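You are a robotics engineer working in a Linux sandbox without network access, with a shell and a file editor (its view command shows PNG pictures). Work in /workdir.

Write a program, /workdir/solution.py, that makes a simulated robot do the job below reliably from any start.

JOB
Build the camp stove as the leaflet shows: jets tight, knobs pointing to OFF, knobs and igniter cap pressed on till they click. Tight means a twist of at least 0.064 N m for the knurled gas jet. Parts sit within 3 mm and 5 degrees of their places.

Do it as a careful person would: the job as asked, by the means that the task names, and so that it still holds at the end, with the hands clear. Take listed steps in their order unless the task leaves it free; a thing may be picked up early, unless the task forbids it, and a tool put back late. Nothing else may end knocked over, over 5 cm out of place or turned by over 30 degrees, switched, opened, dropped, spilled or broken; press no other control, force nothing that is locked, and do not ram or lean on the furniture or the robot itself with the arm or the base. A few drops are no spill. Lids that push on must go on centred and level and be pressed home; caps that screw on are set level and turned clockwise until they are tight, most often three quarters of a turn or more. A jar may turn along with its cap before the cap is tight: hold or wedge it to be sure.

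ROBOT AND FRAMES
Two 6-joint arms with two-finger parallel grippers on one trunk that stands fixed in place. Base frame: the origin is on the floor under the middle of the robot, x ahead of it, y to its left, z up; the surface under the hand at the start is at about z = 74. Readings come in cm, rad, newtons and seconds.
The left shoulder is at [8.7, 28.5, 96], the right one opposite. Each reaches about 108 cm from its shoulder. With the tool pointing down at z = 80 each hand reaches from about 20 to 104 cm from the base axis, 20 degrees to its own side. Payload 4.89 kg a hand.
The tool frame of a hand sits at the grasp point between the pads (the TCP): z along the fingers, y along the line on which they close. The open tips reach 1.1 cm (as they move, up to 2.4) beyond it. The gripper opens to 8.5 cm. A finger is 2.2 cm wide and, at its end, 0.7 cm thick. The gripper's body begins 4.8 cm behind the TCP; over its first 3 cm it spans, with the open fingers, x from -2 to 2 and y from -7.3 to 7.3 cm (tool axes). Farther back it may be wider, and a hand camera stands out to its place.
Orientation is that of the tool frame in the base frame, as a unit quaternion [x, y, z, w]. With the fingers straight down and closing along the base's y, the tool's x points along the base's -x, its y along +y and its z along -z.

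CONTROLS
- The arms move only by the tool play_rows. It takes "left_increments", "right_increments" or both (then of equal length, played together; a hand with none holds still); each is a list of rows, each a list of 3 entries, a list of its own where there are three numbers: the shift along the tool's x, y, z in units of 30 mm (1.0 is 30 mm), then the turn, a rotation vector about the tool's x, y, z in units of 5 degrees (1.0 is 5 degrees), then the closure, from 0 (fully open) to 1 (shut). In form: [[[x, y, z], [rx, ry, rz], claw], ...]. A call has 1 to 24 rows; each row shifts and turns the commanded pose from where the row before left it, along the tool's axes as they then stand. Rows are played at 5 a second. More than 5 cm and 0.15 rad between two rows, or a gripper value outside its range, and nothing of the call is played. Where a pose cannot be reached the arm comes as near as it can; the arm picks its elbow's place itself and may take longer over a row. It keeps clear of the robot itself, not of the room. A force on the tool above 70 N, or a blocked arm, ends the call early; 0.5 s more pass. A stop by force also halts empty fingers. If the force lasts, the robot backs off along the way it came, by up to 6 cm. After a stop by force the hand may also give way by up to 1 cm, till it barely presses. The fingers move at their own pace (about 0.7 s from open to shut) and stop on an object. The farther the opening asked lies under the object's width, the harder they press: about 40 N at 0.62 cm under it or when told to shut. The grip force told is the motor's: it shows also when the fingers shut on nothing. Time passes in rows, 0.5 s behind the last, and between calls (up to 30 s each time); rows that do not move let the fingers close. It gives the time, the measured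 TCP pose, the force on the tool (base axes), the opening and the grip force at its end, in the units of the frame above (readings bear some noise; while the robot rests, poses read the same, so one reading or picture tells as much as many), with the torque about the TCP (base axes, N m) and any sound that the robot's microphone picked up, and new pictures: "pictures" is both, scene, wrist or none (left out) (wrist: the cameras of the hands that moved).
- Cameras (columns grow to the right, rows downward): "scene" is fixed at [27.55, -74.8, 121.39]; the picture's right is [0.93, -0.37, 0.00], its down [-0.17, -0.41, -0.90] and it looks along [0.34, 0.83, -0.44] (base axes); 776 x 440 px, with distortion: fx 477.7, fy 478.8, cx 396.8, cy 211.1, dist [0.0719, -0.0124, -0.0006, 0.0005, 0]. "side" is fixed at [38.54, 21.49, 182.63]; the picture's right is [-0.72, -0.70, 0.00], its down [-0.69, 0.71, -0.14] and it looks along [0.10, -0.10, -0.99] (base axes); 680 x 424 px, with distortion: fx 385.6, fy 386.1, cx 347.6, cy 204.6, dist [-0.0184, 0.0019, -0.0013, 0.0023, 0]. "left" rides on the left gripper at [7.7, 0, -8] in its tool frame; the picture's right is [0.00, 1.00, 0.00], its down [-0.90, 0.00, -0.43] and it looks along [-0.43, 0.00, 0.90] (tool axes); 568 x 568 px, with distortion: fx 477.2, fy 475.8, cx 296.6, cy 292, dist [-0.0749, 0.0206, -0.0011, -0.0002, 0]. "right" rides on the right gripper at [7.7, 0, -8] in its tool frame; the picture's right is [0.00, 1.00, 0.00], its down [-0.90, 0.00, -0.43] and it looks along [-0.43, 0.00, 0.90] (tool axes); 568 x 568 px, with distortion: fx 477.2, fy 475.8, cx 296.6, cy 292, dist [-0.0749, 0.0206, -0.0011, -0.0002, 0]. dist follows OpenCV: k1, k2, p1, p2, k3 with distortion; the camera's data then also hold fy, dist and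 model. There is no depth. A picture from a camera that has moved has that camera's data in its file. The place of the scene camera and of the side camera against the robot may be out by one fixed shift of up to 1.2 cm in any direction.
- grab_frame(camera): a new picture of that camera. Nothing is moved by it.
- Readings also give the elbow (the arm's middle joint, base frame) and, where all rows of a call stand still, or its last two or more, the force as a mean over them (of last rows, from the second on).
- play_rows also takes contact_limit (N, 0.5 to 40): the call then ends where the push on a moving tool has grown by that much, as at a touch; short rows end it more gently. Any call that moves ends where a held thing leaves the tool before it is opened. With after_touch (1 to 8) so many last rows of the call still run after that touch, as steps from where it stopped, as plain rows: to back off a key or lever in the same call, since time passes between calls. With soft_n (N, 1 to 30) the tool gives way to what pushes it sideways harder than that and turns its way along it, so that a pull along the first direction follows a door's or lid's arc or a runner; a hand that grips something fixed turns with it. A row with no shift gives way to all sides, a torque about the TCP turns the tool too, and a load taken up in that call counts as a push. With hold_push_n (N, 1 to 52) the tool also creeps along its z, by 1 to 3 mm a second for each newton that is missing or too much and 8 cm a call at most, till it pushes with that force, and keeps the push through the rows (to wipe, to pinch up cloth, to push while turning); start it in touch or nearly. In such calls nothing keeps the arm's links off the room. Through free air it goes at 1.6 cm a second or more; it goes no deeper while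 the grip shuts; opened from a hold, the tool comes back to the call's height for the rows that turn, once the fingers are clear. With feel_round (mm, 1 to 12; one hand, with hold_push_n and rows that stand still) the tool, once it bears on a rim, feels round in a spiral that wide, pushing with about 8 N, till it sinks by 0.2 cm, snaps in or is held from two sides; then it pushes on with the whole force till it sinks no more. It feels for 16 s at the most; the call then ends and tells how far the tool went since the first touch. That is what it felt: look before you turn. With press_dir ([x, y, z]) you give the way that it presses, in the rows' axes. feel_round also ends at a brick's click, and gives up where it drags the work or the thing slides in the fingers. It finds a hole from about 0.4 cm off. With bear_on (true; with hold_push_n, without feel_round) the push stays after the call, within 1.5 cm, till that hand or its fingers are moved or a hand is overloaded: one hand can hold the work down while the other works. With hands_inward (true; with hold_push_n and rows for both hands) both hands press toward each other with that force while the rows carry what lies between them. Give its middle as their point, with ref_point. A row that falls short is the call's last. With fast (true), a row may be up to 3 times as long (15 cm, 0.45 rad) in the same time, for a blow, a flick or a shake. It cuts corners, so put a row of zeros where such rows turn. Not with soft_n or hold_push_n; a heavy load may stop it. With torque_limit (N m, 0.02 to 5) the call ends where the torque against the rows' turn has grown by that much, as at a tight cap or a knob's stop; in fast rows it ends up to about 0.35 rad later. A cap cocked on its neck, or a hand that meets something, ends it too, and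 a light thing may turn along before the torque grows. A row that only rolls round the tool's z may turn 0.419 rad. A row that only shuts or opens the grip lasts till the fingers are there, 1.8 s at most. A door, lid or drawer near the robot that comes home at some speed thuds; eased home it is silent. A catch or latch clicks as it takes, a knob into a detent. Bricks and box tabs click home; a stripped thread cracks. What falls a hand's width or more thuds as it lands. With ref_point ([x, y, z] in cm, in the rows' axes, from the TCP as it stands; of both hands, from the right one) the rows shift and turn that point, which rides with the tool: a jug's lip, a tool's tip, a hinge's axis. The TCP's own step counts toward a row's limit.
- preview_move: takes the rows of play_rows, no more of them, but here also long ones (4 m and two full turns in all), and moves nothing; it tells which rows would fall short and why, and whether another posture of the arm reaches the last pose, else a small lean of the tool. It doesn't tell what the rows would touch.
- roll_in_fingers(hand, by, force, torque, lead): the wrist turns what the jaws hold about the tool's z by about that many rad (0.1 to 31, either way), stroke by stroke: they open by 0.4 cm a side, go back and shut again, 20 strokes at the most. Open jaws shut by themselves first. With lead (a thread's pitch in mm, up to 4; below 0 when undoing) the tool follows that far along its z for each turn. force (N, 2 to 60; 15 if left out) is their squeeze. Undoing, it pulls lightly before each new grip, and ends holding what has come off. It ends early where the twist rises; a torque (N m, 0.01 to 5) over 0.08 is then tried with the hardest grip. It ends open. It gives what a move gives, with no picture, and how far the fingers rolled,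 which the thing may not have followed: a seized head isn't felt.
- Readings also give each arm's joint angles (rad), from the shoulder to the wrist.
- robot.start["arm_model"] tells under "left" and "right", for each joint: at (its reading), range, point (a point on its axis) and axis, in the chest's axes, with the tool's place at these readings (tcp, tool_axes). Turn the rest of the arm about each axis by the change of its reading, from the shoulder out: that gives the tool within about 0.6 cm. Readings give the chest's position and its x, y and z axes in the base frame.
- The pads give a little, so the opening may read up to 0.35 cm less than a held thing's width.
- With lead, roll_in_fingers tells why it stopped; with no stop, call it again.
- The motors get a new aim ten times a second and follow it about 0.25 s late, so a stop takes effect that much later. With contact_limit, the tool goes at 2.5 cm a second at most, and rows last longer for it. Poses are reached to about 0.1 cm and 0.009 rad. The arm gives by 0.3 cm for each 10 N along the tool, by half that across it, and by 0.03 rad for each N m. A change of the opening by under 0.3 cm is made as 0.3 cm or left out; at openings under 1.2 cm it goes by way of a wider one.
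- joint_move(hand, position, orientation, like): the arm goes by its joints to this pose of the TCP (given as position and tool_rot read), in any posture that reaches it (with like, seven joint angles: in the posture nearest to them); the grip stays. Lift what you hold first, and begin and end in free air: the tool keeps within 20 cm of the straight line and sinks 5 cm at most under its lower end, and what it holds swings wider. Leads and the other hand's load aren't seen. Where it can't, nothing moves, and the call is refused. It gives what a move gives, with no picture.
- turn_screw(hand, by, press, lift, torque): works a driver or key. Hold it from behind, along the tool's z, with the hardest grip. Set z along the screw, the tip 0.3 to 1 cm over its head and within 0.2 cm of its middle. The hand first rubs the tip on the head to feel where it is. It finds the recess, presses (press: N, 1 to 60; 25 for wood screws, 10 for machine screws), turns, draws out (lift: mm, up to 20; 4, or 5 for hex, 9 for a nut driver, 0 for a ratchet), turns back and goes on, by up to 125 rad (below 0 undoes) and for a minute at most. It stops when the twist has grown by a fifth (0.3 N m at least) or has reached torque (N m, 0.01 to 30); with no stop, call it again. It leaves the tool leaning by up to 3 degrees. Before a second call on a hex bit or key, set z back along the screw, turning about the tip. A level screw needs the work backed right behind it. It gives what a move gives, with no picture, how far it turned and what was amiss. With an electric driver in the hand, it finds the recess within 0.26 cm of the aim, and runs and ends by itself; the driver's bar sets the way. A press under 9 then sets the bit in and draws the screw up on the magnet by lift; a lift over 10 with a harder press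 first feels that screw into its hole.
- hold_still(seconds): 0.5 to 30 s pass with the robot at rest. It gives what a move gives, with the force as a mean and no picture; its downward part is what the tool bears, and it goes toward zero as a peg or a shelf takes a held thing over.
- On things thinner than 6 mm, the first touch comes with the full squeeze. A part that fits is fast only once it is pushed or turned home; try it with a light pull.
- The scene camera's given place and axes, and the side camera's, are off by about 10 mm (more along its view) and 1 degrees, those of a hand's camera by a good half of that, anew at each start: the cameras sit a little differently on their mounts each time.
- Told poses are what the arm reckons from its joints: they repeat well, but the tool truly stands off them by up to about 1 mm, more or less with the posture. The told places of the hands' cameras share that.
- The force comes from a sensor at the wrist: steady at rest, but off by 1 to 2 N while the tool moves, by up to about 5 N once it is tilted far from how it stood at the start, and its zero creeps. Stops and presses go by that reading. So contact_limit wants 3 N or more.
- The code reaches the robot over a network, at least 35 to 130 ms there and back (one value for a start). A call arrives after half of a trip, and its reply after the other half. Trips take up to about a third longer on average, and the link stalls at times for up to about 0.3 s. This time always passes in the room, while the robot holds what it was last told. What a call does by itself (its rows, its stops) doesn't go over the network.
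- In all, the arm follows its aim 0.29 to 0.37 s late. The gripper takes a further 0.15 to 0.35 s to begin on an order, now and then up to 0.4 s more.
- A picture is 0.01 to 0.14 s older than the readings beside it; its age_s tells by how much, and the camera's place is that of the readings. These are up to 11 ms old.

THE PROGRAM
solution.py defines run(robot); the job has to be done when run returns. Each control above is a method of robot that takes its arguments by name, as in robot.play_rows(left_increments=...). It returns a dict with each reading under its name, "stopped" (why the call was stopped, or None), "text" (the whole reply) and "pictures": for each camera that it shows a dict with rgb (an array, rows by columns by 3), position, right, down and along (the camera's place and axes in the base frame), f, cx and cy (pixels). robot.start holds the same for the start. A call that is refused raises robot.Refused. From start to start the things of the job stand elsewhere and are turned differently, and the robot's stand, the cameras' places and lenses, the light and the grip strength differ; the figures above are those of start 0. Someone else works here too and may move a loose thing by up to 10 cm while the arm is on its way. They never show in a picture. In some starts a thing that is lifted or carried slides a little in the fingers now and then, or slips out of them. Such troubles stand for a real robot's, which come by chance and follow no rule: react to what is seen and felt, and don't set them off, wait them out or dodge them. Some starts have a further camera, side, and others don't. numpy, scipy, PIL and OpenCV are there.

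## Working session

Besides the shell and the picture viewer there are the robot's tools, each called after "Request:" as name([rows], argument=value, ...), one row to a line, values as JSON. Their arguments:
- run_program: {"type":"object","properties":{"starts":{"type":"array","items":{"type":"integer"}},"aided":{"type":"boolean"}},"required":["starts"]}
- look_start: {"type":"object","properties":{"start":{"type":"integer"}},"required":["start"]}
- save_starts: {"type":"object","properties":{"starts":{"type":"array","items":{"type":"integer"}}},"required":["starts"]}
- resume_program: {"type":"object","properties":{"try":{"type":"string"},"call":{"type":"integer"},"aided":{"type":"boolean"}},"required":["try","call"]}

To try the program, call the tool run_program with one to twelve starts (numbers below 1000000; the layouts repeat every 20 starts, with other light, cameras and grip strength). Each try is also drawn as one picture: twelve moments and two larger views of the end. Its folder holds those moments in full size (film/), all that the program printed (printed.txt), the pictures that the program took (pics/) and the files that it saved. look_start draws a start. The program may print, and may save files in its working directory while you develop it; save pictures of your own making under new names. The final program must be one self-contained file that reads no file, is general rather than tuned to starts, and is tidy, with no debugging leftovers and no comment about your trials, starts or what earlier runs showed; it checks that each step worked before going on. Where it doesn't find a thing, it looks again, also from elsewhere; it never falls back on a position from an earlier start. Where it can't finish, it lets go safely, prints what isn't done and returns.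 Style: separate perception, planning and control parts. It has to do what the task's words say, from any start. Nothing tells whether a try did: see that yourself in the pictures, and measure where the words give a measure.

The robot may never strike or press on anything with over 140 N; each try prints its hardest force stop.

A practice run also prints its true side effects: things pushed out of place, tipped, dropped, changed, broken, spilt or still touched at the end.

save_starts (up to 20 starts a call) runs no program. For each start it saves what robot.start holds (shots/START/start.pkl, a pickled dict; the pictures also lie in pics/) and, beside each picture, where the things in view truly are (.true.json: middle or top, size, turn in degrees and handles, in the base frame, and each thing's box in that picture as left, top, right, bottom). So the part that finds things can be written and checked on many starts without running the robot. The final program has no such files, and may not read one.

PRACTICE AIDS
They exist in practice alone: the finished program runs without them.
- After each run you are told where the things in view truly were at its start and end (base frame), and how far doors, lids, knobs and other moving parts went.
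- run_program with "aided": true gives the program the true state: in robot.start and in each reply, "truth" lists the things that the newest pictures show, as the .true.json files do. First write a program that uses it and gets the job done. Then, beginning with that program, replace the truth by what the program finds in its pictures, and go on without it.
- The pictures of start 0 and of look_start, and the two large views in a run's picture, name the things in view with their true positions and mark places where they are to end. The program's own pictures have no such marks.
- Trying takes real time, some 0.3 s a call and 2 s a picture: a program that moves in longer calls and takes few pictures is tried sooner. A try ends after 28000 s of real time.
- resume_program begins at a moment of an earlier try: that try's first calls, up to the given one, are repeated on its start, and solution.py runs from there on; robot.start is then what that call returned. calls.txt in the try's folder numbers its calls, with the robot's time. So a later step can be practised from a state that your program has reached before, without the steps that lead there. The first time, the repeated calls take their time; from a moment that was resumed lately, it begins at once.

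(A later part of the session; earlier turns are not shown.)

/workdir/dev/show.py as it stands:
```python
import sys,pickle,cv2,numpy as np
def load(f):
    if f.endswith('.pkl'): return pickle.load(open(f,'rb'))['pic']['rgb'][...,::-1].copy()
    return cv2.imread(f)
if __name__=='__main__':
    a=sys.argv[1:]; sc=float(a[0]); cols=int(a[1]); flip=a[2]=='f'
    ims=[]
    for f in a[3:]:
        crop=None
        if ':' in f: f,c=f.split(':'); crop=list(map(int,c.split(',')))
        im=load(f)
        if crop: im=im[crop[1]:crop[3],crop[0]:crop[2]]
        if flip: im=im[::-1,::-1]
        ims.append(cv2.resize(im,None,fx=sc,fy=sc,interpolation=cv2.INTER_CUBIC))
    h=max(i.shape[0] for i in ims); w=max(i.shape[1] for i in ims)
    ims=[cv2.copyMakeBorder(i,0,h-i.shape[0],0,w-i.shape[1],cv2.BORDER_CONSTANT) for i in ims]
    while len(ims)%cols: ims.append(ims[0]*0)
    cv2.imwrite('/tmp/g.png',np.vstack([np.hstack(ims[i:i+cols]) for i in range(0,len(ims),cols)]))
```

Request:
run_program(starts=[0])

```text
start 0: the program ran to its end; ended at 152 s after 130 calls; force stops 0; side effects: none; picture: runs/003_start0/film.png
truly, at the start (base frame, cm): stove case middle [56.3, 3.1, 77.1], turned -89.0 degrees; wind shield middle [71.6, -22.7, 79.2], turned -10.0 degrees; wind shield middle [71.0, -26.3, 79.2], turned -10.0 degrees; wind shield middle [70.3, -29.8, 79.2], turned -10.0 degrees; wind shield middle [69.7, -33.4, 79.2], turned -10.0 degrees; long pot bar middle [68.3, 41.1, 77.7], turned -5.0 degrees; short pot bar middle [68.0, 37.5, 77.7], turned -5.0 degrees; burner cup middle [58.2, 52.2, 75.2], turned 85.0 degrees; flame ring middle [51.2, 41.4, 74.7], turned -26.0 degrees; burner cover middle [41.6, 41.8, 74.7], turned 158.0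 degrees; long pot bar middle [67.7, 33.9, 77.7], turned -5.0 degrees; short pot bar middle [67.4, 30.3, 77.7], turned -5.0 degrees; burner cup middle [75.0, -8.8, 75.2], turned 162.0 degrees; flame ring middle [48.0, -25.5, 74.7], turned 8.0 degrees; burner cover middle [53.1, -35.6, 74.7], turned 3.0 degrees; knurled gas jet middle [73.9, 20.9, 74.7], turned -122.0 degrees
truly, at the end (base frame, cm): stove case middle [56.3, 3.1, 77.1], turned -89.0 degrees; wind shield middle [71.6, -22.7, 79.2], turned -10.0 degrees; wind shield middle [71.0, -26.3, 79.2], turned -10.0 degrees; wind shield middle [70.3, -29.8, 79.2], turned -10.0 degrees; wind shield middle [69.7, -33.4, 79.2], turned -10.0 degrees; long pot bar middle [68.3, 41.1, 77.7], turned -5.0 degrees; short pot bar middle [68.0, 37.5, 77.7], turned -5.0 degrees; burner cup middle [58.2, 52.2, 75.2], turned 85.0 degrees; flame ring middle [51.2, 41.4, 74.7], turned -26.0 degrees; burner cover middle [41.6, 41.8, 74.7], turned 158.0 degrees; long pot bar middle [67.7, 33.9, 77.7], turned -5.0 degrees; short pot bar middle [67.4, 30.3, 77.7], turned -5.0 degrees; burner cup middle [75.0, -8.8, 75.2], turned 162.0 degrees; flame ring middle [48.0, -25.5, 74.7], turned 8.0 degrees; burner cover middle [53.1, -35.6, 74.7], turned 3.0 degrees; knurled gas jet middle [73.9, 20.9, 74.7], turned -122.0 degrees
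ngles: [-0.653, -0.225, 0.0, 2.007, 1.782, 1.571, -0.654]
left_elbow: [-1.11, 35.69, 137.4]
right_position: [56.03, -5.04, 104.03]
right_tool_rot: [0.002, 1.0, 0.0, 0.0]
right_ft_force: [0.1, -0.4, -0.4]
right_mean force: [0.13, -0.24, -0.21]
right_moment: [0.08, -0.01, 0.0]
right_gripper_width: 8.51
right_gripper_force: 0.1
right_joint angles: [0.419, 0.297, 0.0, 1.491, 1.787, 1.571, 0.422]
right_elbow: [17.09, -36.29, 136.61]
chest position: [-0.01, 0.0, 96.0]
chest axes: [[1.0, 0.0, 0.0], [0.0, 1.0, 0.0], [0.0, 0.0, 1.0]]
right 1 [ 59.29   4.02 103.39] [0.457, 0.749, 0.0, 0.768, 1.121, 1.388, 0.415]
right 2 [51.9   4.01 98.89] [0.578, 0.394, 0.0, 1.491, 1.885, 1.567, 0.579]
right 3 [48.07  4.   95.11] [0.679, 0.318, 0.0, 1.785, 2.306, 1.737, 0.663]
right 4 [55.28  2.3  99.7 ] [0.545, 0.513, 0.0, 1.258, 1.606, 1.613, -0.239]
right 5 [56.03  1.7  99.61] [0.569, 0.487, 0.0, 1.319, 1.71, 1.716, -0.997]
right 6 [56.03 15.4  89.46] [0.773, 0.96, 0.0, 0.763, 1.405, 1.876, -0.745]
right 7 [59.5   3.99 85.5 ] [0.454, 0.829, 0.0, 1.091, 1.524, 1.388, 0.415]
right 8 [55.35  5.65 99.6 ] [0.511, 0.478, 0.0, 1.347, 1.777, 1.403, 1.295]
right 9 [56.02  6.41 99.68] [0.518, 0.44, 0.0, 1.438, 1.962, 1.414, 2.093]
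right 10 [55.93 -7.49 89.46] [0.209, 0.342, 0.0, 1.939, 2.375, 1.145, 1.803]
right 11 [61.59 12.06 87.14] [0.599, 0.784, 0.0, 1.176, 1.963, 1.573, 0.597]
right 12 [61.46 -4.12 87.15] [0.396, 0.559, 0.0, 1.566, 2.122, 1.566, 0.394]
right 13 [52.01  4.14 86.18] [0.581, 0.531, 0.0, 1.646, 2.176, 1.576, 0.581]
left 1 [ 59.25   3.95 103.41] [0.36, 0.618, 0.0, 0.986, 1.189, 1.428, 0.326]
left 2 [52.04  4.06 98.82] [0.463, 0.274, 0.0, 1.658, 1.929, 1.569, 0.464]
left 3 [47.97  3.96 95.1 ] [0.555, 0.185, 0.0, 1.967, 2.379, 1.703, 0.543]
left 4 [55.34  2.37 99.64] [0.4, 0.363, 0.0, 1.508, 1.801, 1.41, 1.183]
left 5 [55.98  1.61 99.61] [0.408, 0.323, 0.0, 1.6, 1.995, 1.414, 1.981]
left 6 [56.03 15.45 89.49] [0.056, 0.272, 0.0, 2.019, 2.316, 1.129, 1.63]
left 7 [59.48  4.07 85.46] [0.356, 0.724, 0.0, 1.279, 1.592, 1.422, 0.33]
left 8 [55.35  5.53 99.67] [0.442, 0.398, 0.0, 1.431, 1.662, 1.635, -0.34]
left 9 [56.06  6.35 99.64] [0.463, 0.363, 0.0, 1.504, 1.791, 1.728, -1.105]
left 10 [55.97 -7.47 89.46] [0.702, 0.777, 0.0, 1.107, 1.59, 1.902, -0.819]
left 11 [61.5  12.05 87.07] [0.279, 0.475, 0.0, 1.709, 2.189, 1.566, 0.281]
left 12 [61.5  -4.03 87.13] [0.504, 0.665, 0.0, 1.384, 2.042, 1.571, 0.508]
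left 13 [52.04  4.01 86.29] [0.463, 0.419, 0.0, 1.824, 2.25, 1.571, 0.457]
```

```bash
cd /workdir/runs/003_start0; head -28 printed.txt; python3 ../../dev/show.py 1.1 3 f sh0.pkl sh1.pkl sh2.pkl bar0.pkl bar2.pkl bar3.pkl
```

```text
zero [ 54.99  -4.98 104.97] [0.0, 1.0, 0.0, 0.0] [ 0.1 -0.4  0. ] [ 0.05  0.   -0.01]
zero [ 54.99  -4.98 104.98] [0.0, 1.0, 0.0, 0.0] [ 0.3 -0.4  0. ] [ 0.04  0.02 -0.01]
zero [ 54.99  -4.98 104.98] [0.0, 1.0, 0.0, 0.0] [ 0.2 -0.1 -0.1] [ 0.01  0.01 -0.01]
zero [ 54.99  -4.98 104.98] [0.0, 1.0, 0.0, 0.0] [0.2 0.  0.1] [-0.01  0.01 -0.01]
0.3mm [ 54.99  -4.98 104.98]
0.3mm [ 54.99  -4.98 104.98]
0.3mm [ 55.04  -4.87 104.99]
0.3mm [ 55.04  -4.88 105.  ]
0.3mm [ 55.04  -4.88 105.  ]
0.3mm [ 54.97  -4.74 105.  ]
0.3mm [ 54.97  -4.74 104.99]
0.3mm [ 54.97  -4.74 105.  ]
0.2deg [0.0, 1.0, 0.0, 0.0]
0.2deg [0.004, 1.0, 0.0, 0.0]
0.2deg [0.004, 1.0, 0.0, 0.0]
0.2deg [0.004, 1.0, 0.0, 0.0]
0.2deg [0.008, 1.0, 0.0, 0.0]
0.2deg [0.008, 1.0, 0.0, 0.0]
0.2deg [0.013, 1.0, 0.0, 0.0]
0.2deg [0.013, 1.0, 0.0, 0.0]
go [ 56.02  -5.04 104.02] [0.002, 1.0, 0.001, 0.0]
go [ 56.08  -4.95 104.02] [-0.003, 1.0, 0.0, 0.0]
go [ 55.92  -4.99 104.02] [0.002, 1.0, 0.0, 0.0]
go [ 56.03  -5.04 104.03] [0.002, 1.0, 0.0, 0.0]
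clock: 25.3
left_position: [44.99, 54.96, 104.98]
left_tool_rot: [0.0, 1.0, 0.0, 0.0]
left_ft_force: [-0.1, -0.2, -0.1]
```

View /tmp/g.png

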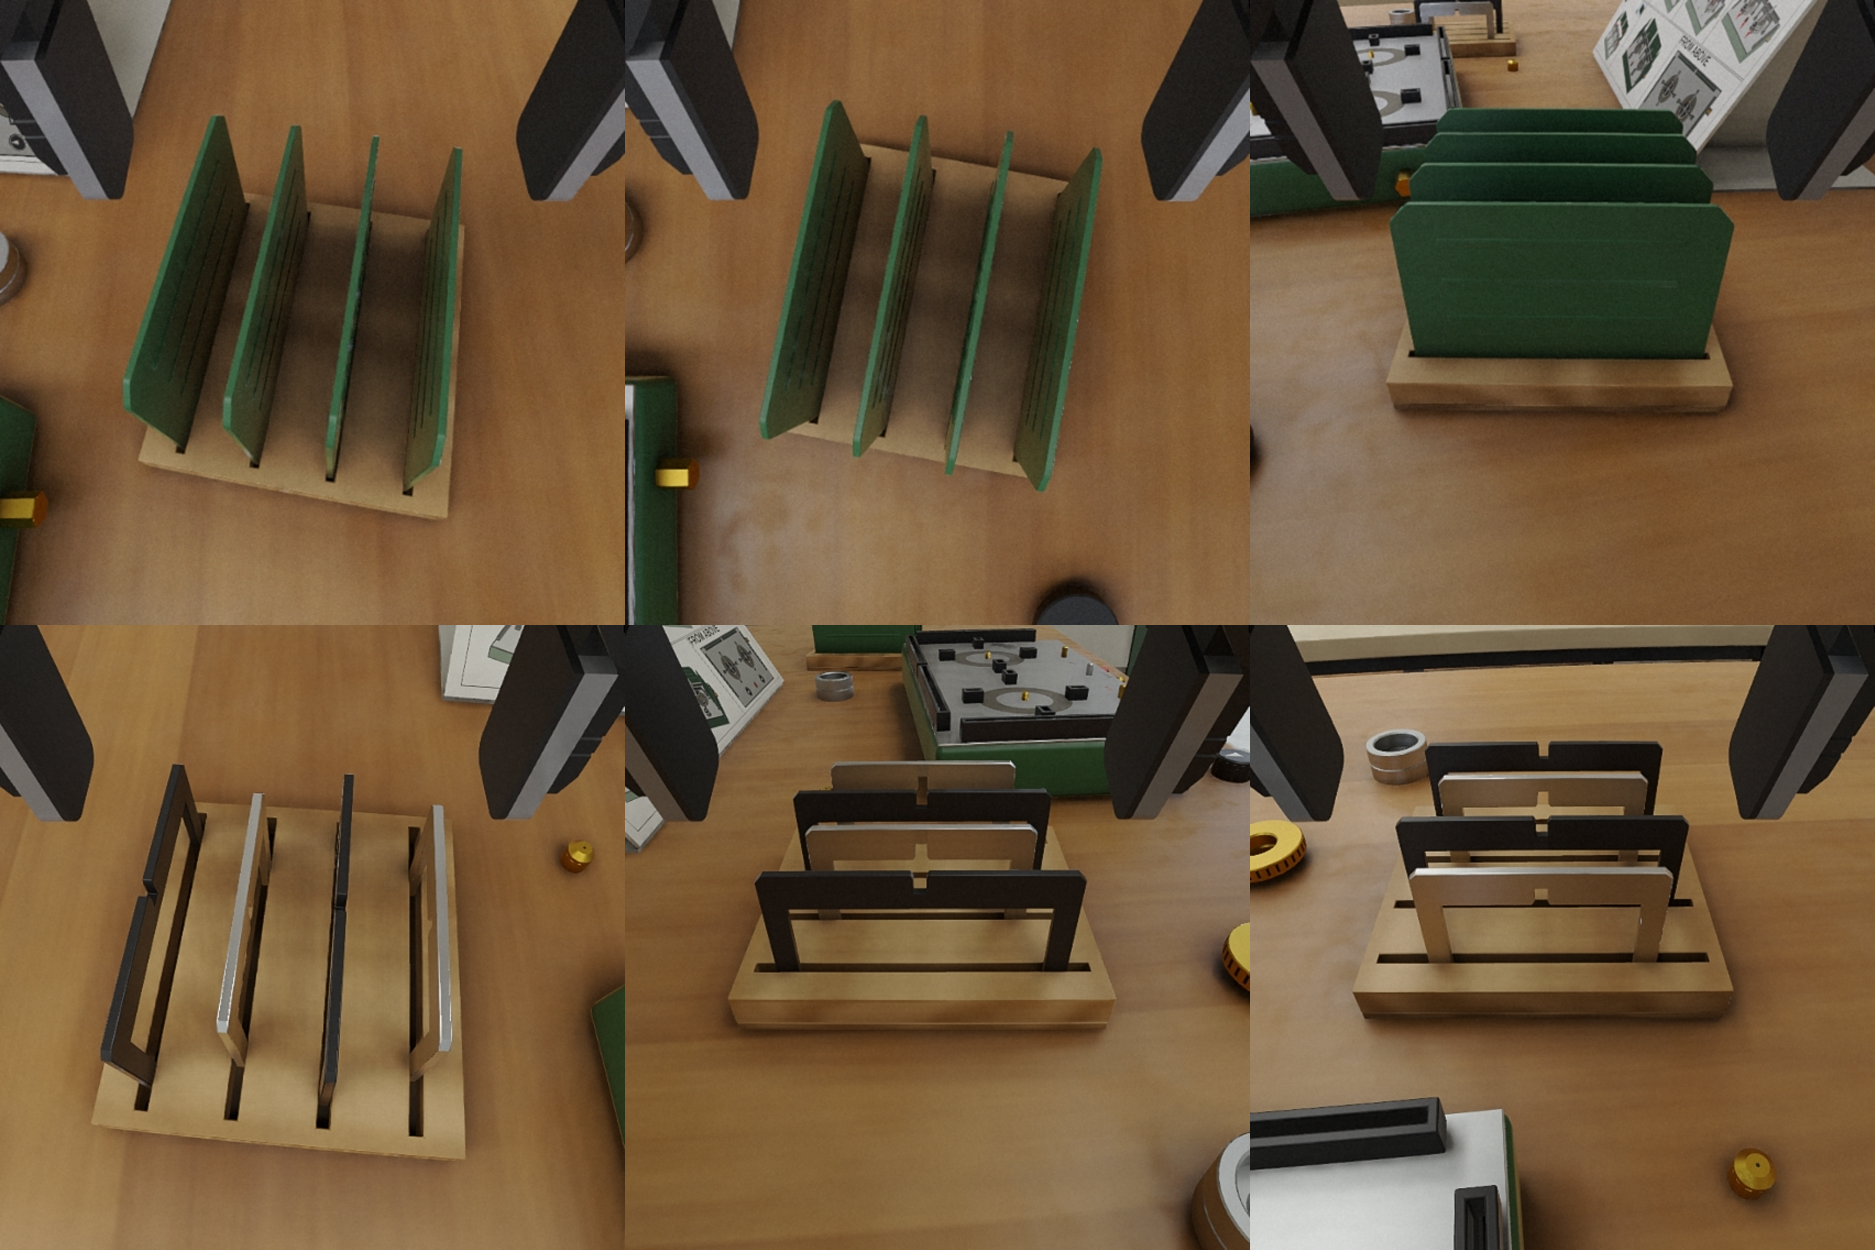

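```bash
cd /workdir/runs/003_start0; python3 ../../dev/show.py 1.6 5 f $(for k in 0 1; do for n in ring cover cup jet knob; do echo $n$k.pkl:176,172,416,412; done; done)
```

```text
(no output)
```

View /tmp/g.png

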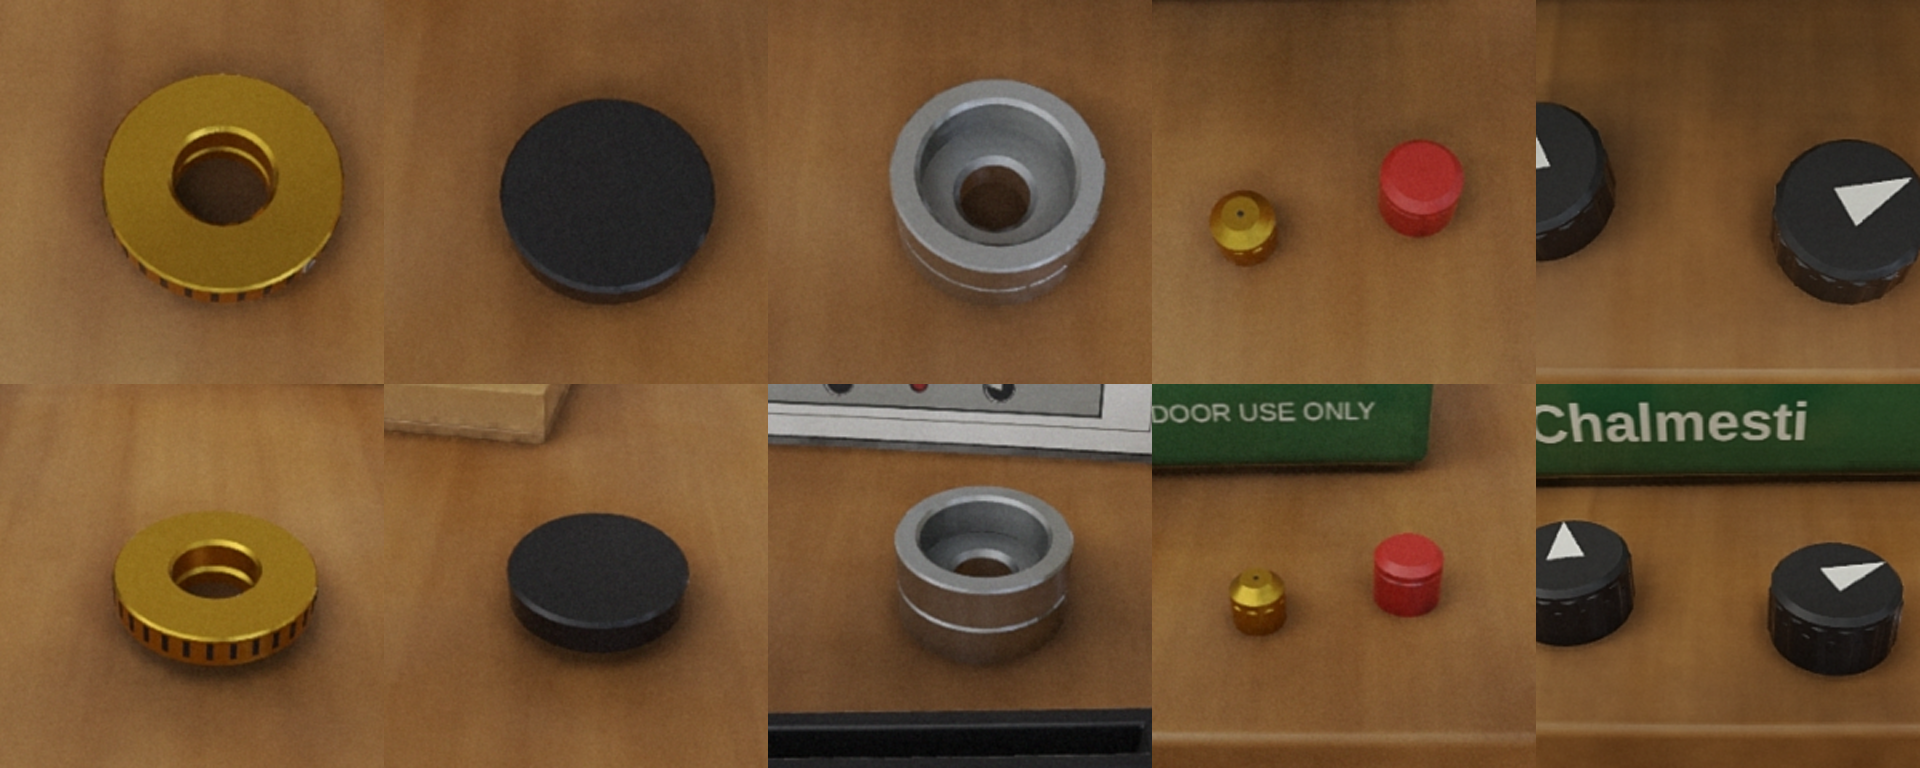

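```bash
cd /workdir
cat > dev/cam.py <<'E'
import numpy as np, cv2, pickle
from scipy.spatial.transform import Rotation as Rot
from scipy.optimize import least_squares
from scipy.ndimage import map_coordinates, gaussian_filter1d
class View:
    def __init__(s, pic, mount=None):
        s.pic=pic; s.rgb=pic['rgb']
        s.K=np.array([[pic['f'],0,pic['cx']],[0,pic['fy'],pic['cy']],[0,0,1.]]); s.dist=np.array(pic['dist'],float)
        s.R0=Rot.from_matrix(np.column_stack([pic['right'],pic['down'],pic['along']])).as_matrix(); s.p0=np.array(pic['position'],float)
        s.set(np.zeros(6) if mount is None else mount)
        s.grey=cv2.GaussianBlur(s.rgb.astype(np.float32).mean(2),(0,0),.7)
    def set(s,m):
        s.R=s.R0@Rot.from_rotvec(m[3:]).as_matrix(); s.p=s.p0+s.R0@m[:3]
    def project(s,P):
        c=(np.asarray(P,float)-s.p)@s.R
        x,y=c[...,0]/c[...,2],c[...,1]/c[...,2]; r=x*x+y*y; k1,k2,p1,p2,k3=s.dist
        g=1+r*(k1+r*(k2+r*k3))
        return np.stack([s.K[0,0]*(x*g+2*p1*x*y+p2*(r+2*x*x))+s.K[0,2], s.K[1,1]*(y*g+p1*(r+2*y*y)+2*p2*x*y)+s.K[1,2]],-1)
    def norm(s,px):
        n=cv2.undistortPointsIter(np.asarray(px,float).reshape(-1,1,2),s.K,s.dist,None,None,(3,20,1e-9)).reshape(-1,2)
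        return np.column_stack([n,np.ones(len(n))])
    def rays(s,px): return s.norm(px)@s.R.T
    def onz(s,px,z):
        r=s.rays(px); return s.p+r*((z-s.p[2])/r[:,2])[:,None]
    def rect(s,o,a,b,nu,nv):
        u,v=np.meshgrid(np.arange(nu),np.arange(nv))
        px=s.project(np.array(o)+u[...,None]*np.array(a)+v[...,None]*np.array(b)).astype(np.float32)
        return cv2.remap(s.rgb,px[...,0],px[...,1],cv2.INTER_CUBIC)
def load(f,m=None):
    d=pickle.load(open(f,'rb')); v=View(d['pic'],m); v.tp=d['p']; v.tR=d['R']; return v
E
cat > dev/cal0.py <<'E'
import sys; sys.path.insert(0,'/workdir/dev')
from cam import *
D='/workdir/runs/003_start0/'
V={h:[load(D+f'c{h}{k}.pkl') for k in range(13)] for h in 'lr'}
for h in 'lr':
    print(np.mean([v.tR.T@(v.p0-v.tp) for v in V[h]],0), np.std([v.tR.T@(v.p0-v.tp) for v in V[h]],0), Rot.from_matrix([v.tR.T@v.R0 for v in V[h]]).mean().as_matrix().round(4).tolist())
def edges(v,c,z,r,sign,w):
    a=np.linspace(0,2*np.pi,120,endpoint=False); d=np.stack([np.cos(a),np.sin(a),0*a],1)
    t=np.arange(-w,w,.01)
    P=np.array([*c,z])+d[:,None]*(r+t)[None,:,None]
    px=v.project(P); ok=((px>3)&(px<564)).all((1,2))
    g=map_coordinates(v.grey,[px[...,1],px[...,0]],order=1)
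    dg=sign*gaussian_filter1d(g,4,axis=1,order=1)
    i=dg.argmax(1); n=np.arange(len(a))
    lo=g[n,np.clip(i-sign*15,0,len(t)-1)]; hi=g[n,np.clip(i+sign*15,0,len(t)-1)]
    ok&=(i>3)&(i<len(t)-4)&(lo>.4*hi)&(lo<.85*hi)
    return px[n,i][ok]
def cents(x):
    d=np.array([np.cos(x[2]),np.sin(x[2])]); return [x[:2]-d*x[4],x[:2]+d*x[4]]
x=np.r_[57.5,4,np.radians(-89),78,8.2,2.5,4.1,np.zeros(12)]
for it,w in enumerate([1.2,1.,.6,.3,.2,.2]):
    obs=[]
    for hi,h in enumerate('lr'):
        for v in V[h]:
            v.set(x[7+6*hi:13+6*hi])
            for b,c in enumerate(cents(x)):
                for ri,sg in ((5,-1),(6,1)):
                    e=edges(v,c,x[3],x[ri],sg,w)
                    if len(e)>10: obs.append((v,hi,b,ri,v.norm(e)))
    def res(x):
        out=[];C=cents(x)
        for hi,h in enumerate('lr'):
            for v in V[h]: v.set(x[7+6*hi:13+6*hi])
        for v,hi,b,ri,n in obs:
            r=n@v.R.T; P=v.p+r*((x[3]-v.p[2])/r[:,2])[:,None]
            out.append(np.linalg.norm(P[:,:2]-C[b],axis=1)-x[ri])
        return np.concatenate(out)
    x=least_squares(res,x,loss='cauchy',f_scale=w/5).x
    r=res(x); print(it,len(r),np.median(abs(r)),x[:7].round(3),np.degrees(x[2]).round(2)); 
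print(x[7:13].round(4),x[13:].round(4))
for hi,h in enumerate('lr'):
    for k,v in enumerate(V[h]):
        o=[q for q in obs if q[0] is v]
        def rv(y):
            xx=x.copy(); xx[:4]+=y; C=cents(xx); out=[]
            for _,hi,b,ri,n in o:
                r=n@v.R.T; P=v.p+r*((xx[3]-v.p[2])/r[:,2])[:,None]
                out.append(np.linalg.norm(P[:,:2]-C[b],axis=1)-x[ri])
            return np.concatenate(out+[y*.01])
        y=least_squares(rv,np.zeros(4),loss='cauchy',f_scale=.03).x
        print(h,k,len(o),(y*[10,10,57.3,10]).round(2),np.median(abs(rv(y))).round(4))
np.save('/workdir/dev/cal0.npy',x)
E
python3 dev/cal0.py
```

```text
[ 7.71683425 -0.02224395 -8.0719061 ] [0.02664326 0.0246524  0.01829627] [[0.001, -0.9026, -0.4305], [1.0, 0.0012, -0.0002], [0.0006, -0.4305, 0.9026]]
[ 7.64222996 -0.04010644 -7.94289945] [0.04016158 0.0453341  0.01755957] [[0.001, -0.9026, -0.4304], [1.0, 0.0012, -0.0001], [0.0006, -0.4304, 0.9026]]
0 9723 0.019780204472362506 [57.517  4.005 -1.546 78.841  8.005  2.402  3.988] -88.6
1 9640 0.02022101499885043 [57.518  4.004 -1.546 78.844  8.003  2.402  3.987] -88.6
2 9713 0.019730192639825894 [57.518  4.004 -1.546 78.842  8.005  2.402  3.987] -88.6
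3 9815 0.019028840830410676 [57.518  4.005 -1.546 78.84   8.005  2.402  3.987] -88.6
4 9799 0.018619046220417435 [57.518  4.005 -1.546 78.835  8.006  2.402  3.987] -88.6
5 9795 0.019929750442228666 [57.518  4.005 -1.546 78.835  8.006  2.402  3.987] -88.6
[-0.4389 -0.0208  0.4951 -0.0029  0.0116  0.0031] [0.5585 0.1704 0.2321 0.0082 0.0033 0.0007]
l 0 4 [-0.52 -0.42 -0.01 -0.28] 0.0057
l 1 4 [-0.21  0.17 -0.01  0.13] 0.0045
l 2 4 [ 0.18  0.09 -0.02  0.26] 0.0051
l 3 4 [-0.15  0.24 -0.02 -0.36] 0.0045
l 4 4 [-0.11  0.4   0.   -0.44] 0.0044
l 5 3 [ 0.03  0.16  0.03 -0.  ] 0.0043
l 6 4 [-0.4  -0.13 -0.01  0.04] 0.0038
l 7 4 [-0.2   0.08 -0.    0.04] 0.0039
l 8 4 [-0.65 -0.05  0.01  0.07] 0.0046
l 9 3 [-0.92  0.28  0.    0.27] 0.0043
l 10 2 [-0.    0.04  0.07  0.04] 0.0035
l 11 2 [-0.    0.   -0.06  0.15] 0.0036
l 12 4 [ 0.05  0.23 -0.04  0.24] 0.004
r 0 4 [ 0.61 -0.05 -0.06 -0.08] 0.0056
r 1 4 [ 0.21  0.03 -0.01 -0.21] 0.0047
r 2 4 [-0.08 -0.01  0.   -0.09] 0.0053
r 3 4 [ 0.3  -0.34  0.05 -0.44] 0.005
r 4 4 [ 0.31 -0.45 -0.03 -0.4 ] 0.005
r 5 3 [ 0.13 -0.08 -0.   -0.09] 0.0043
r 6 4 [ 0.4  -0.17 -0.   -0.28] 0.0039
r 7 4 [0.06 0.08 0.   0.12] 0.0045
r 8 4 [ 0.38 -0.12 -0.01  0.  ] 0.0049
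r 9 3 [ 0.52 -0.19 -0.02 -0.28] 0.0044
r 10 2 [-0.    0.06  0.03 -0.07] 0.0037
r 11 2 [ 0.   -0.2  -0.04 -0.07] 0.0028
r 12 4 [-0.15  0.14 -0.04  0.07] 0.004
```

```bash
cd /workdir; cat > dev/meas.py <<'E'
import sys; sys.path.insert(0,'/workdir/dev')
from cam import *
D='/workdir/runs/003_start0/'
x=np.load('/workdir/dev/cal0.npy'); M={'l':x[7:13],'r':x[13:19]}
def L(n,h): return load(D+n+'.pkl',M[h])
U=np.array([np.cos(x[2]),np.sin(x[2]),0]); W=np.array([-U[1],U[0],0]); Z=np.array([0,0,1.])
O=np.array([x[0],x[1],x[3]])-1.2*W
def panel(v,o,a,b,ra,rb,s,gain=1.,g=1.):
    im=v.rect(o+a*ra[0]+b*rb[1],a/s,-b/s,int((ra[1]-ra[0])*s),int((rb[1]-rb[0])*s))
    im=(255*np.clip(im/255*gain,0,1)**.7).astype(np.uint8)[...,::-1].copy()
    for t in np.arange(np.ceil(ra[0]/g)*g,ra[1],g):
        for q in np.arange(np.ceil(rb[0]/g)*g,rb[1],g):
            cv2.circle(im,(int(round((t-ra[0])*s)),int(round((rb[1]-q)*s))),1,(255,255,0),-1)
        cv2.putText(im,'%g'%round(t,2),(int((t-ra[0])*s)-5,12),0,.4,(255,0,255))
    for q in np.arange(np.ceil(rb[0]/g)*g,rb[1],g): cv2.putText(im,'%g'%round(q,2),(0,int((rb[1]-q)*s)+4),0,.4,(255,0,255))
    return im
def grid(ims,cols):
    h=max(i.shape[0] for i in ims); w=max(i.shape[1] for i in ims)
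    ims=[cv2.copyMakeBorder(i,0,h-i.shape[0],0,w-i.shape[1],cv2.BORDER_CONSTANT) for i in ims]
    while len(ims)%cols: ims.append(ims[0]*0)
    cv2.imwrite('/tmp/g.png',np.vstack([np.hstack(ims[i:i+cols]) for i in range(0,len(ims),cols)]))
E
cat > /tmp/a.py <<'E'
import sys; sys.path.insert(0,'/workdir/dev')
from meas import *
def Lo(n): return load('/workdir/runs/002_start0/'+n+'.pkl',M['l'])
grid([panel(Lo('s1'),O+1.2*Z,U,W,(-19,1),(-11,11),46,1.5),panel(Lo('s2'),O+1.4*Z,U,W,(-1,19),(-11,11),46,1.5)],2)
E
python3 /tmp/a.py
```

```text
(no output)
```

View /tmp/g.png

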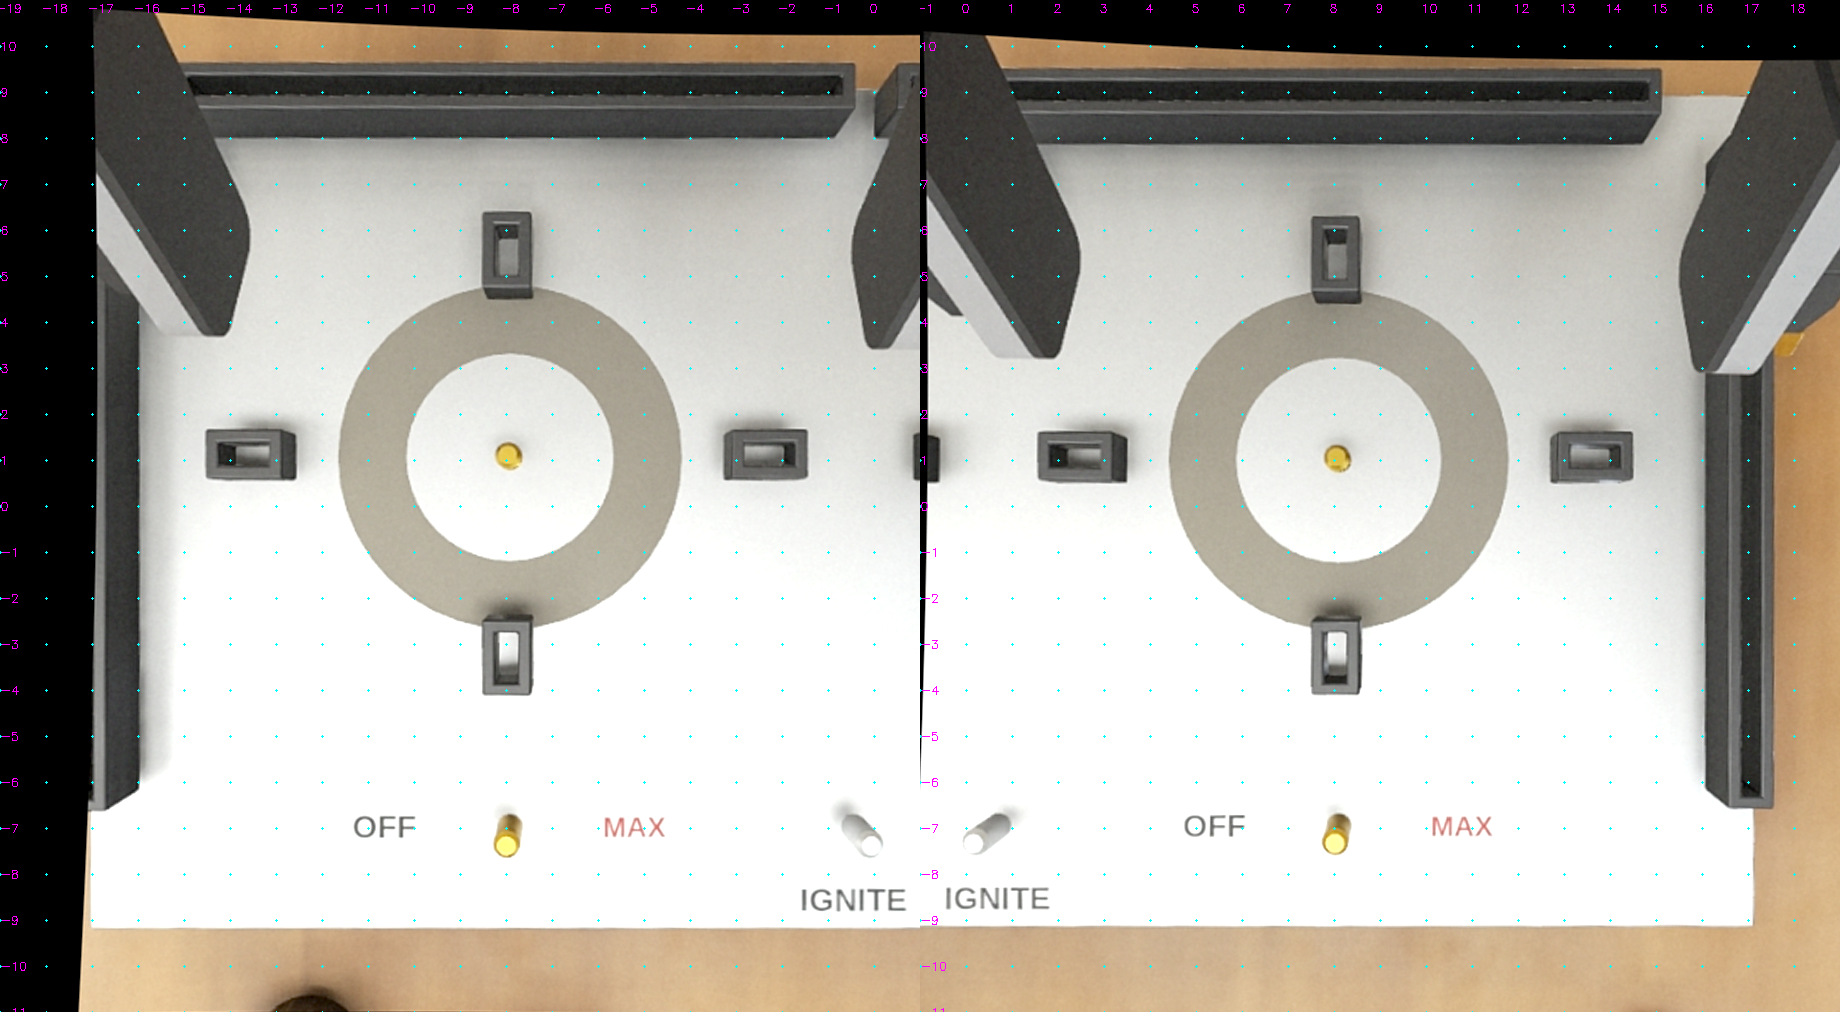

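```bash
cd /workdir; cat >> dev/meas.py <<'E'
def ringedges(v,c,r,sign,w):
    a=np.linspace(0,2*np.pi,120,endpoint=False); d=np.stack([np.cos(a),np.sin(a),0*a],1)
    t=np.arange(-w,w,.01)
    px=v.project(c+d[:,None]*(r+t)[None,:,None]); ok=((px>3)&(px<564)).all((1,2))
    g=map_coordinates(v.grey,[px[...,1],px[...,0]],order=1)
    i=(sign*gaussian_filter1d(g,4,axis=1,order=1)).argmax(1); n=np.arange(len(a))
    lo=g[n,np.clip(i-sign*15,0,len(t)-1)]; hi=g[n,np.clip(i+sign*15,0,len(t)-1)]
    ok&=(i>3)&(i<len(t)-4)&(lo>.4*hi)&(lo<.85*hi)
    return px[n,i][ok]
def snapto(v):
    obs=[(O+s*8*U+1.2*W,r,v.rays(e)) for s in(-1,1) for r,sg in((2.402,-1),(3.987,1)) for e in [ringedges(v,O+s*8*U+1.2*W,r,sg,.25)] if len(e)>10]
    def f(y):
        p=v.p+y
        return np.concatenate([np.linalg.norm((p+r*((O[2]-p[2])/r[:,2])[:,None]-c)[:,:2],axis=1)-rad for c,rad,r in obs])
    v.p=v.p+least_squares(f,np.zeros(3),loss='cauchy',f_scale=.02).x; return v
def stack(V,o,ra,rb,s):
    ims=np.array([v.rect(o+U*ra[0]+W*rb[1],U/s,-W/s,int((ra[1]-ra[0])*s),int((rb[1]-rb[0])*s)) for v in V],float)
    ims[ims.sum(3)==0]=np.nan
    return np.nan_to_num(np.nanmedian(ims,0))
E
cat > /tmp/a.py <<'E'
import sys,warnings; sys.path.insert(0,'/workdir/dev'); warnings.simplefilter('ignore')
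from meas import *
V=[snapto(L(f'c{h}{k}',h)) for h in 'lr' for k in range(13)]
rows=[]
for (u,w),hs in [((2.4,1.2),(.8,.9,1.,1.1,1.2,1.3)),((8,-3.1),(.8,.9,1.,1.1,1.2,1.3)),((8,1.2),(.4,.5,.6,.7,.8,.9)),((8,-7.2),(.9,1.,1.1,1.2,1.3,1.4)),((0,-7.2),(.9,1.,1.1,1.2,1.3,1.4)),((0,9.1),(1.1,1.2,1.3,1.4,1.5,1.6))]:
    for h in hs:
        im=stack(V,O+h*Z,(u-1.2,u+1.2),(w-1.2,w+1.2),100)
        im=(255*np.clip(im/255*(2.5 if w in (1.2,-3.1,9.1) and (u,w)!=(8,1.2) else 1),0,1)**.8).astype(np.uint8)[...,::-1].copy()
        for i in range(20,240,20):
            for j in range(20,240,20): im[i,j]=(255,255,0)
        cv2.circle(im,(120,120),2,(0,0,255),-1); cv2.putText(im,f'{u},{w} h{h}',(2,12),0,.45,(255,0,255))
        rows.append(im)
grid(rows,6)
E
python3 /tmp/a.py
```

```text
(no output)
```

View /tmp/g.png

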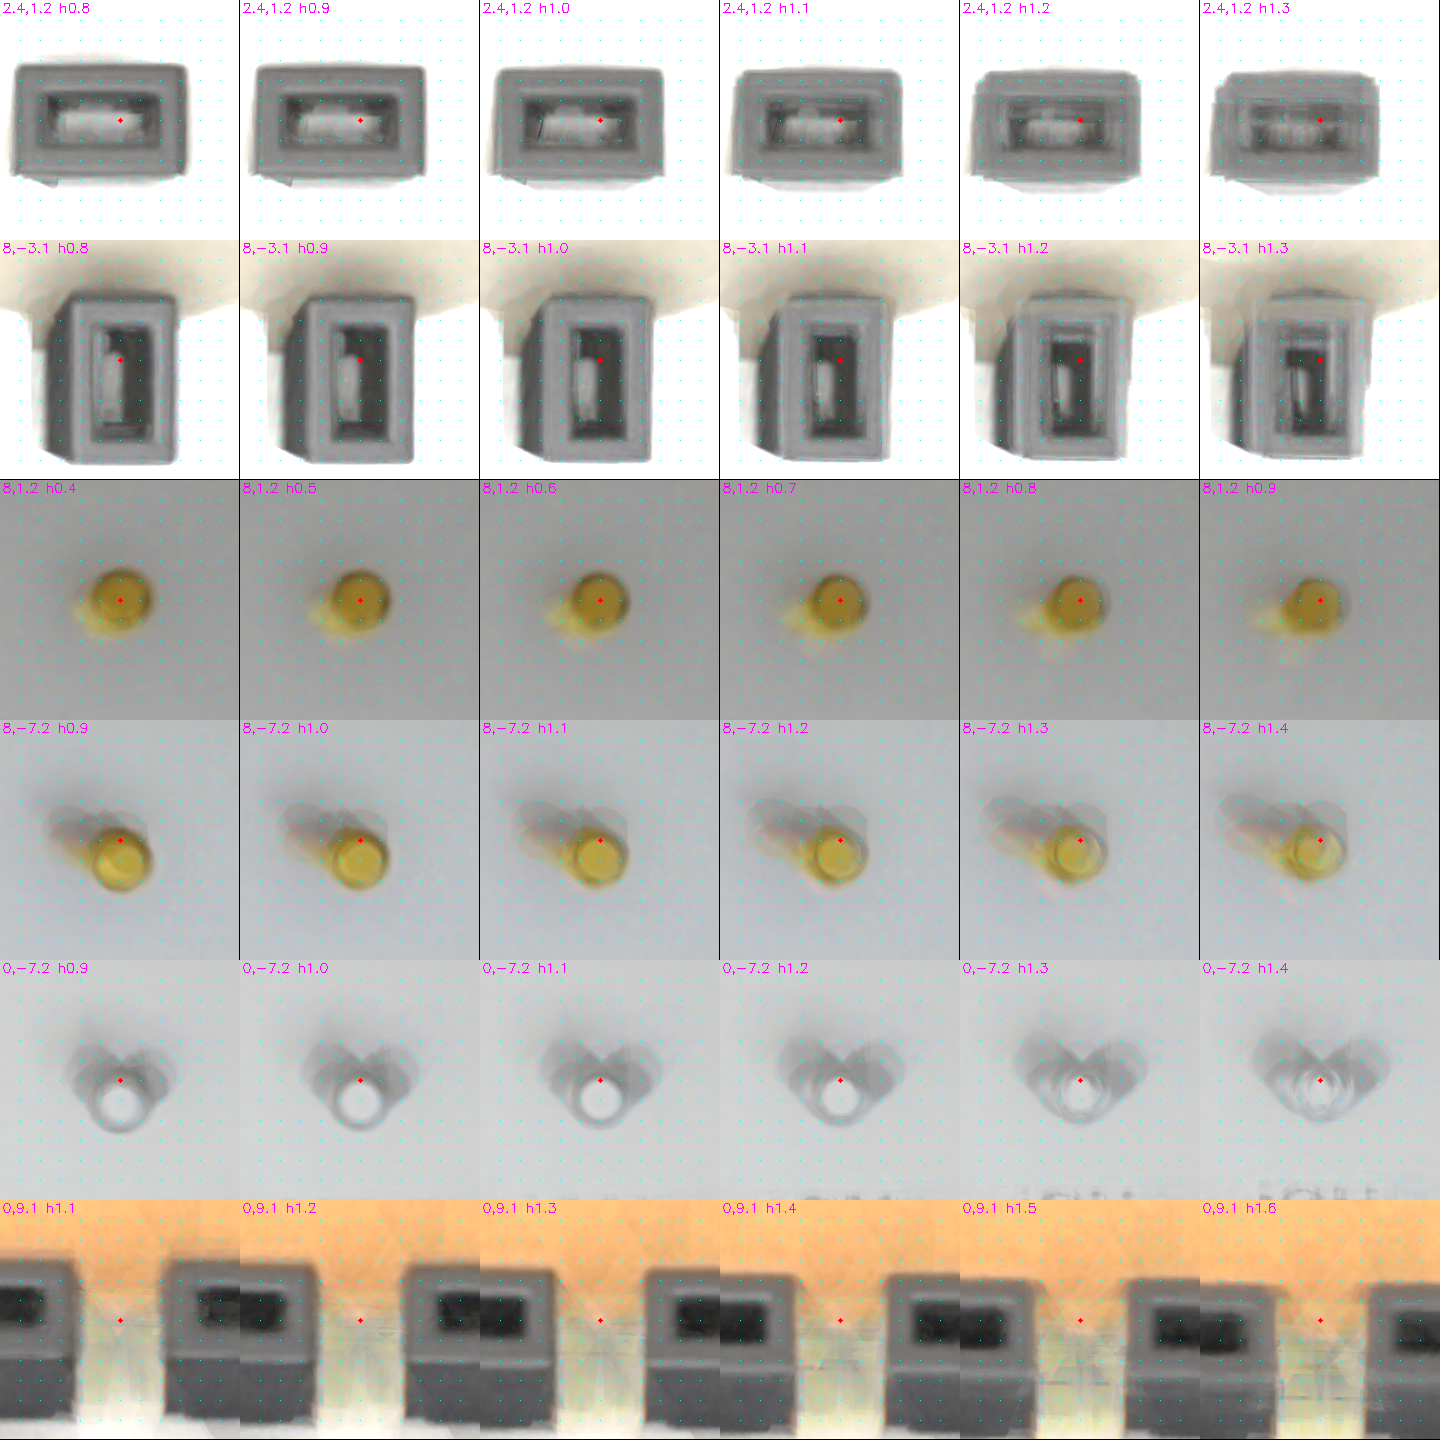

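```bash
cd /workdir
cat > /tmp/a.py <<'E'
import sys,warnings; sys.path.insert(0,'/workdir/dev'); warnings.simplefilter('ignore')
from meas import *
V=[snapto(L(f'c{h}{k}',h)) for h in 'lr' for k in range(13)]
rows=[]
for u,w in [(17.1,-6.5),(-17.1,-6.5),(17.1,8.1),(-17.1,8.1),(15,9.1),(-15,9.1)]:
        h=1.4
        vs=[v for v in V if (lambda p:(p>10).all() and (p<558).all() and (p[1]<370 or 130<p[0]<430))(v.project(O+u*U+w*W+h*Z))]
        im=stack(vs,O+h*Z,(u-1.2,u+1.2),(w-1.2,w+1.2),100)
        im=(255*np.clip(im/255*2.5,0,1)**.8).astype(np.uint8)[...,::-1].copy()
        for i in range(20,240,20):
            for j in range(20,240,20): im[i,j]=(255,255,0)
        cv2.circle(im,(120,120),2,(0,0,255),-1); cv2.putText(im,f'{u},{w} h{h} n{len(vs)}',(2,12),0,.45,(255,0,255))
        rows.append(im)
top=np.hstack(rows)
def d(a): return np.array([np.cos(np.radians(a)),np.sin(np.radians(a)),0])
a=panel(L('bar2','l'),np.array([68.3,41.1,74.5])+.2*d(85),d(-5),Z,(-7.2,7.2),(0,7.2),50,1.5,.5)
b=panel(L('bar3','l'),np.array([67.4,30.3,74.5])-.2*d(85),d(-5),Z,(-7.2,7.2),(0,7.2),50,1.2,.5)
c=panel(L('sh2','r'),np.array([69.7,-33.4,74.5])-.15*d(80),d(-10),Z,(-8,8),(-.5,10.5),45,1.5,.5)
e=panel(L('bar1','l'),np.array([67.85,35.7,76.0]),d(85),d(-5),(-8.5,8.5),(-8.5,8.5),35,1.,1)
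grid([a,b,c,e],2); g=cv2.imread('/tmp/g.png'); cv2.imwrite('/tmp/g.png',np.vstack([top,g[:,:1440]]))
E
python3 /tmp/a.py
```

```text
Traceback (most recent call last):
  File "/tmp/a.py", line 14, in <module>
    top=np.hstack(rows)
ValueError: all the input array dimensions except for the concatenation axis must match exactly, but along dimension 0, the array at index 0 has size 240 and the array at index 2 has size 239
```

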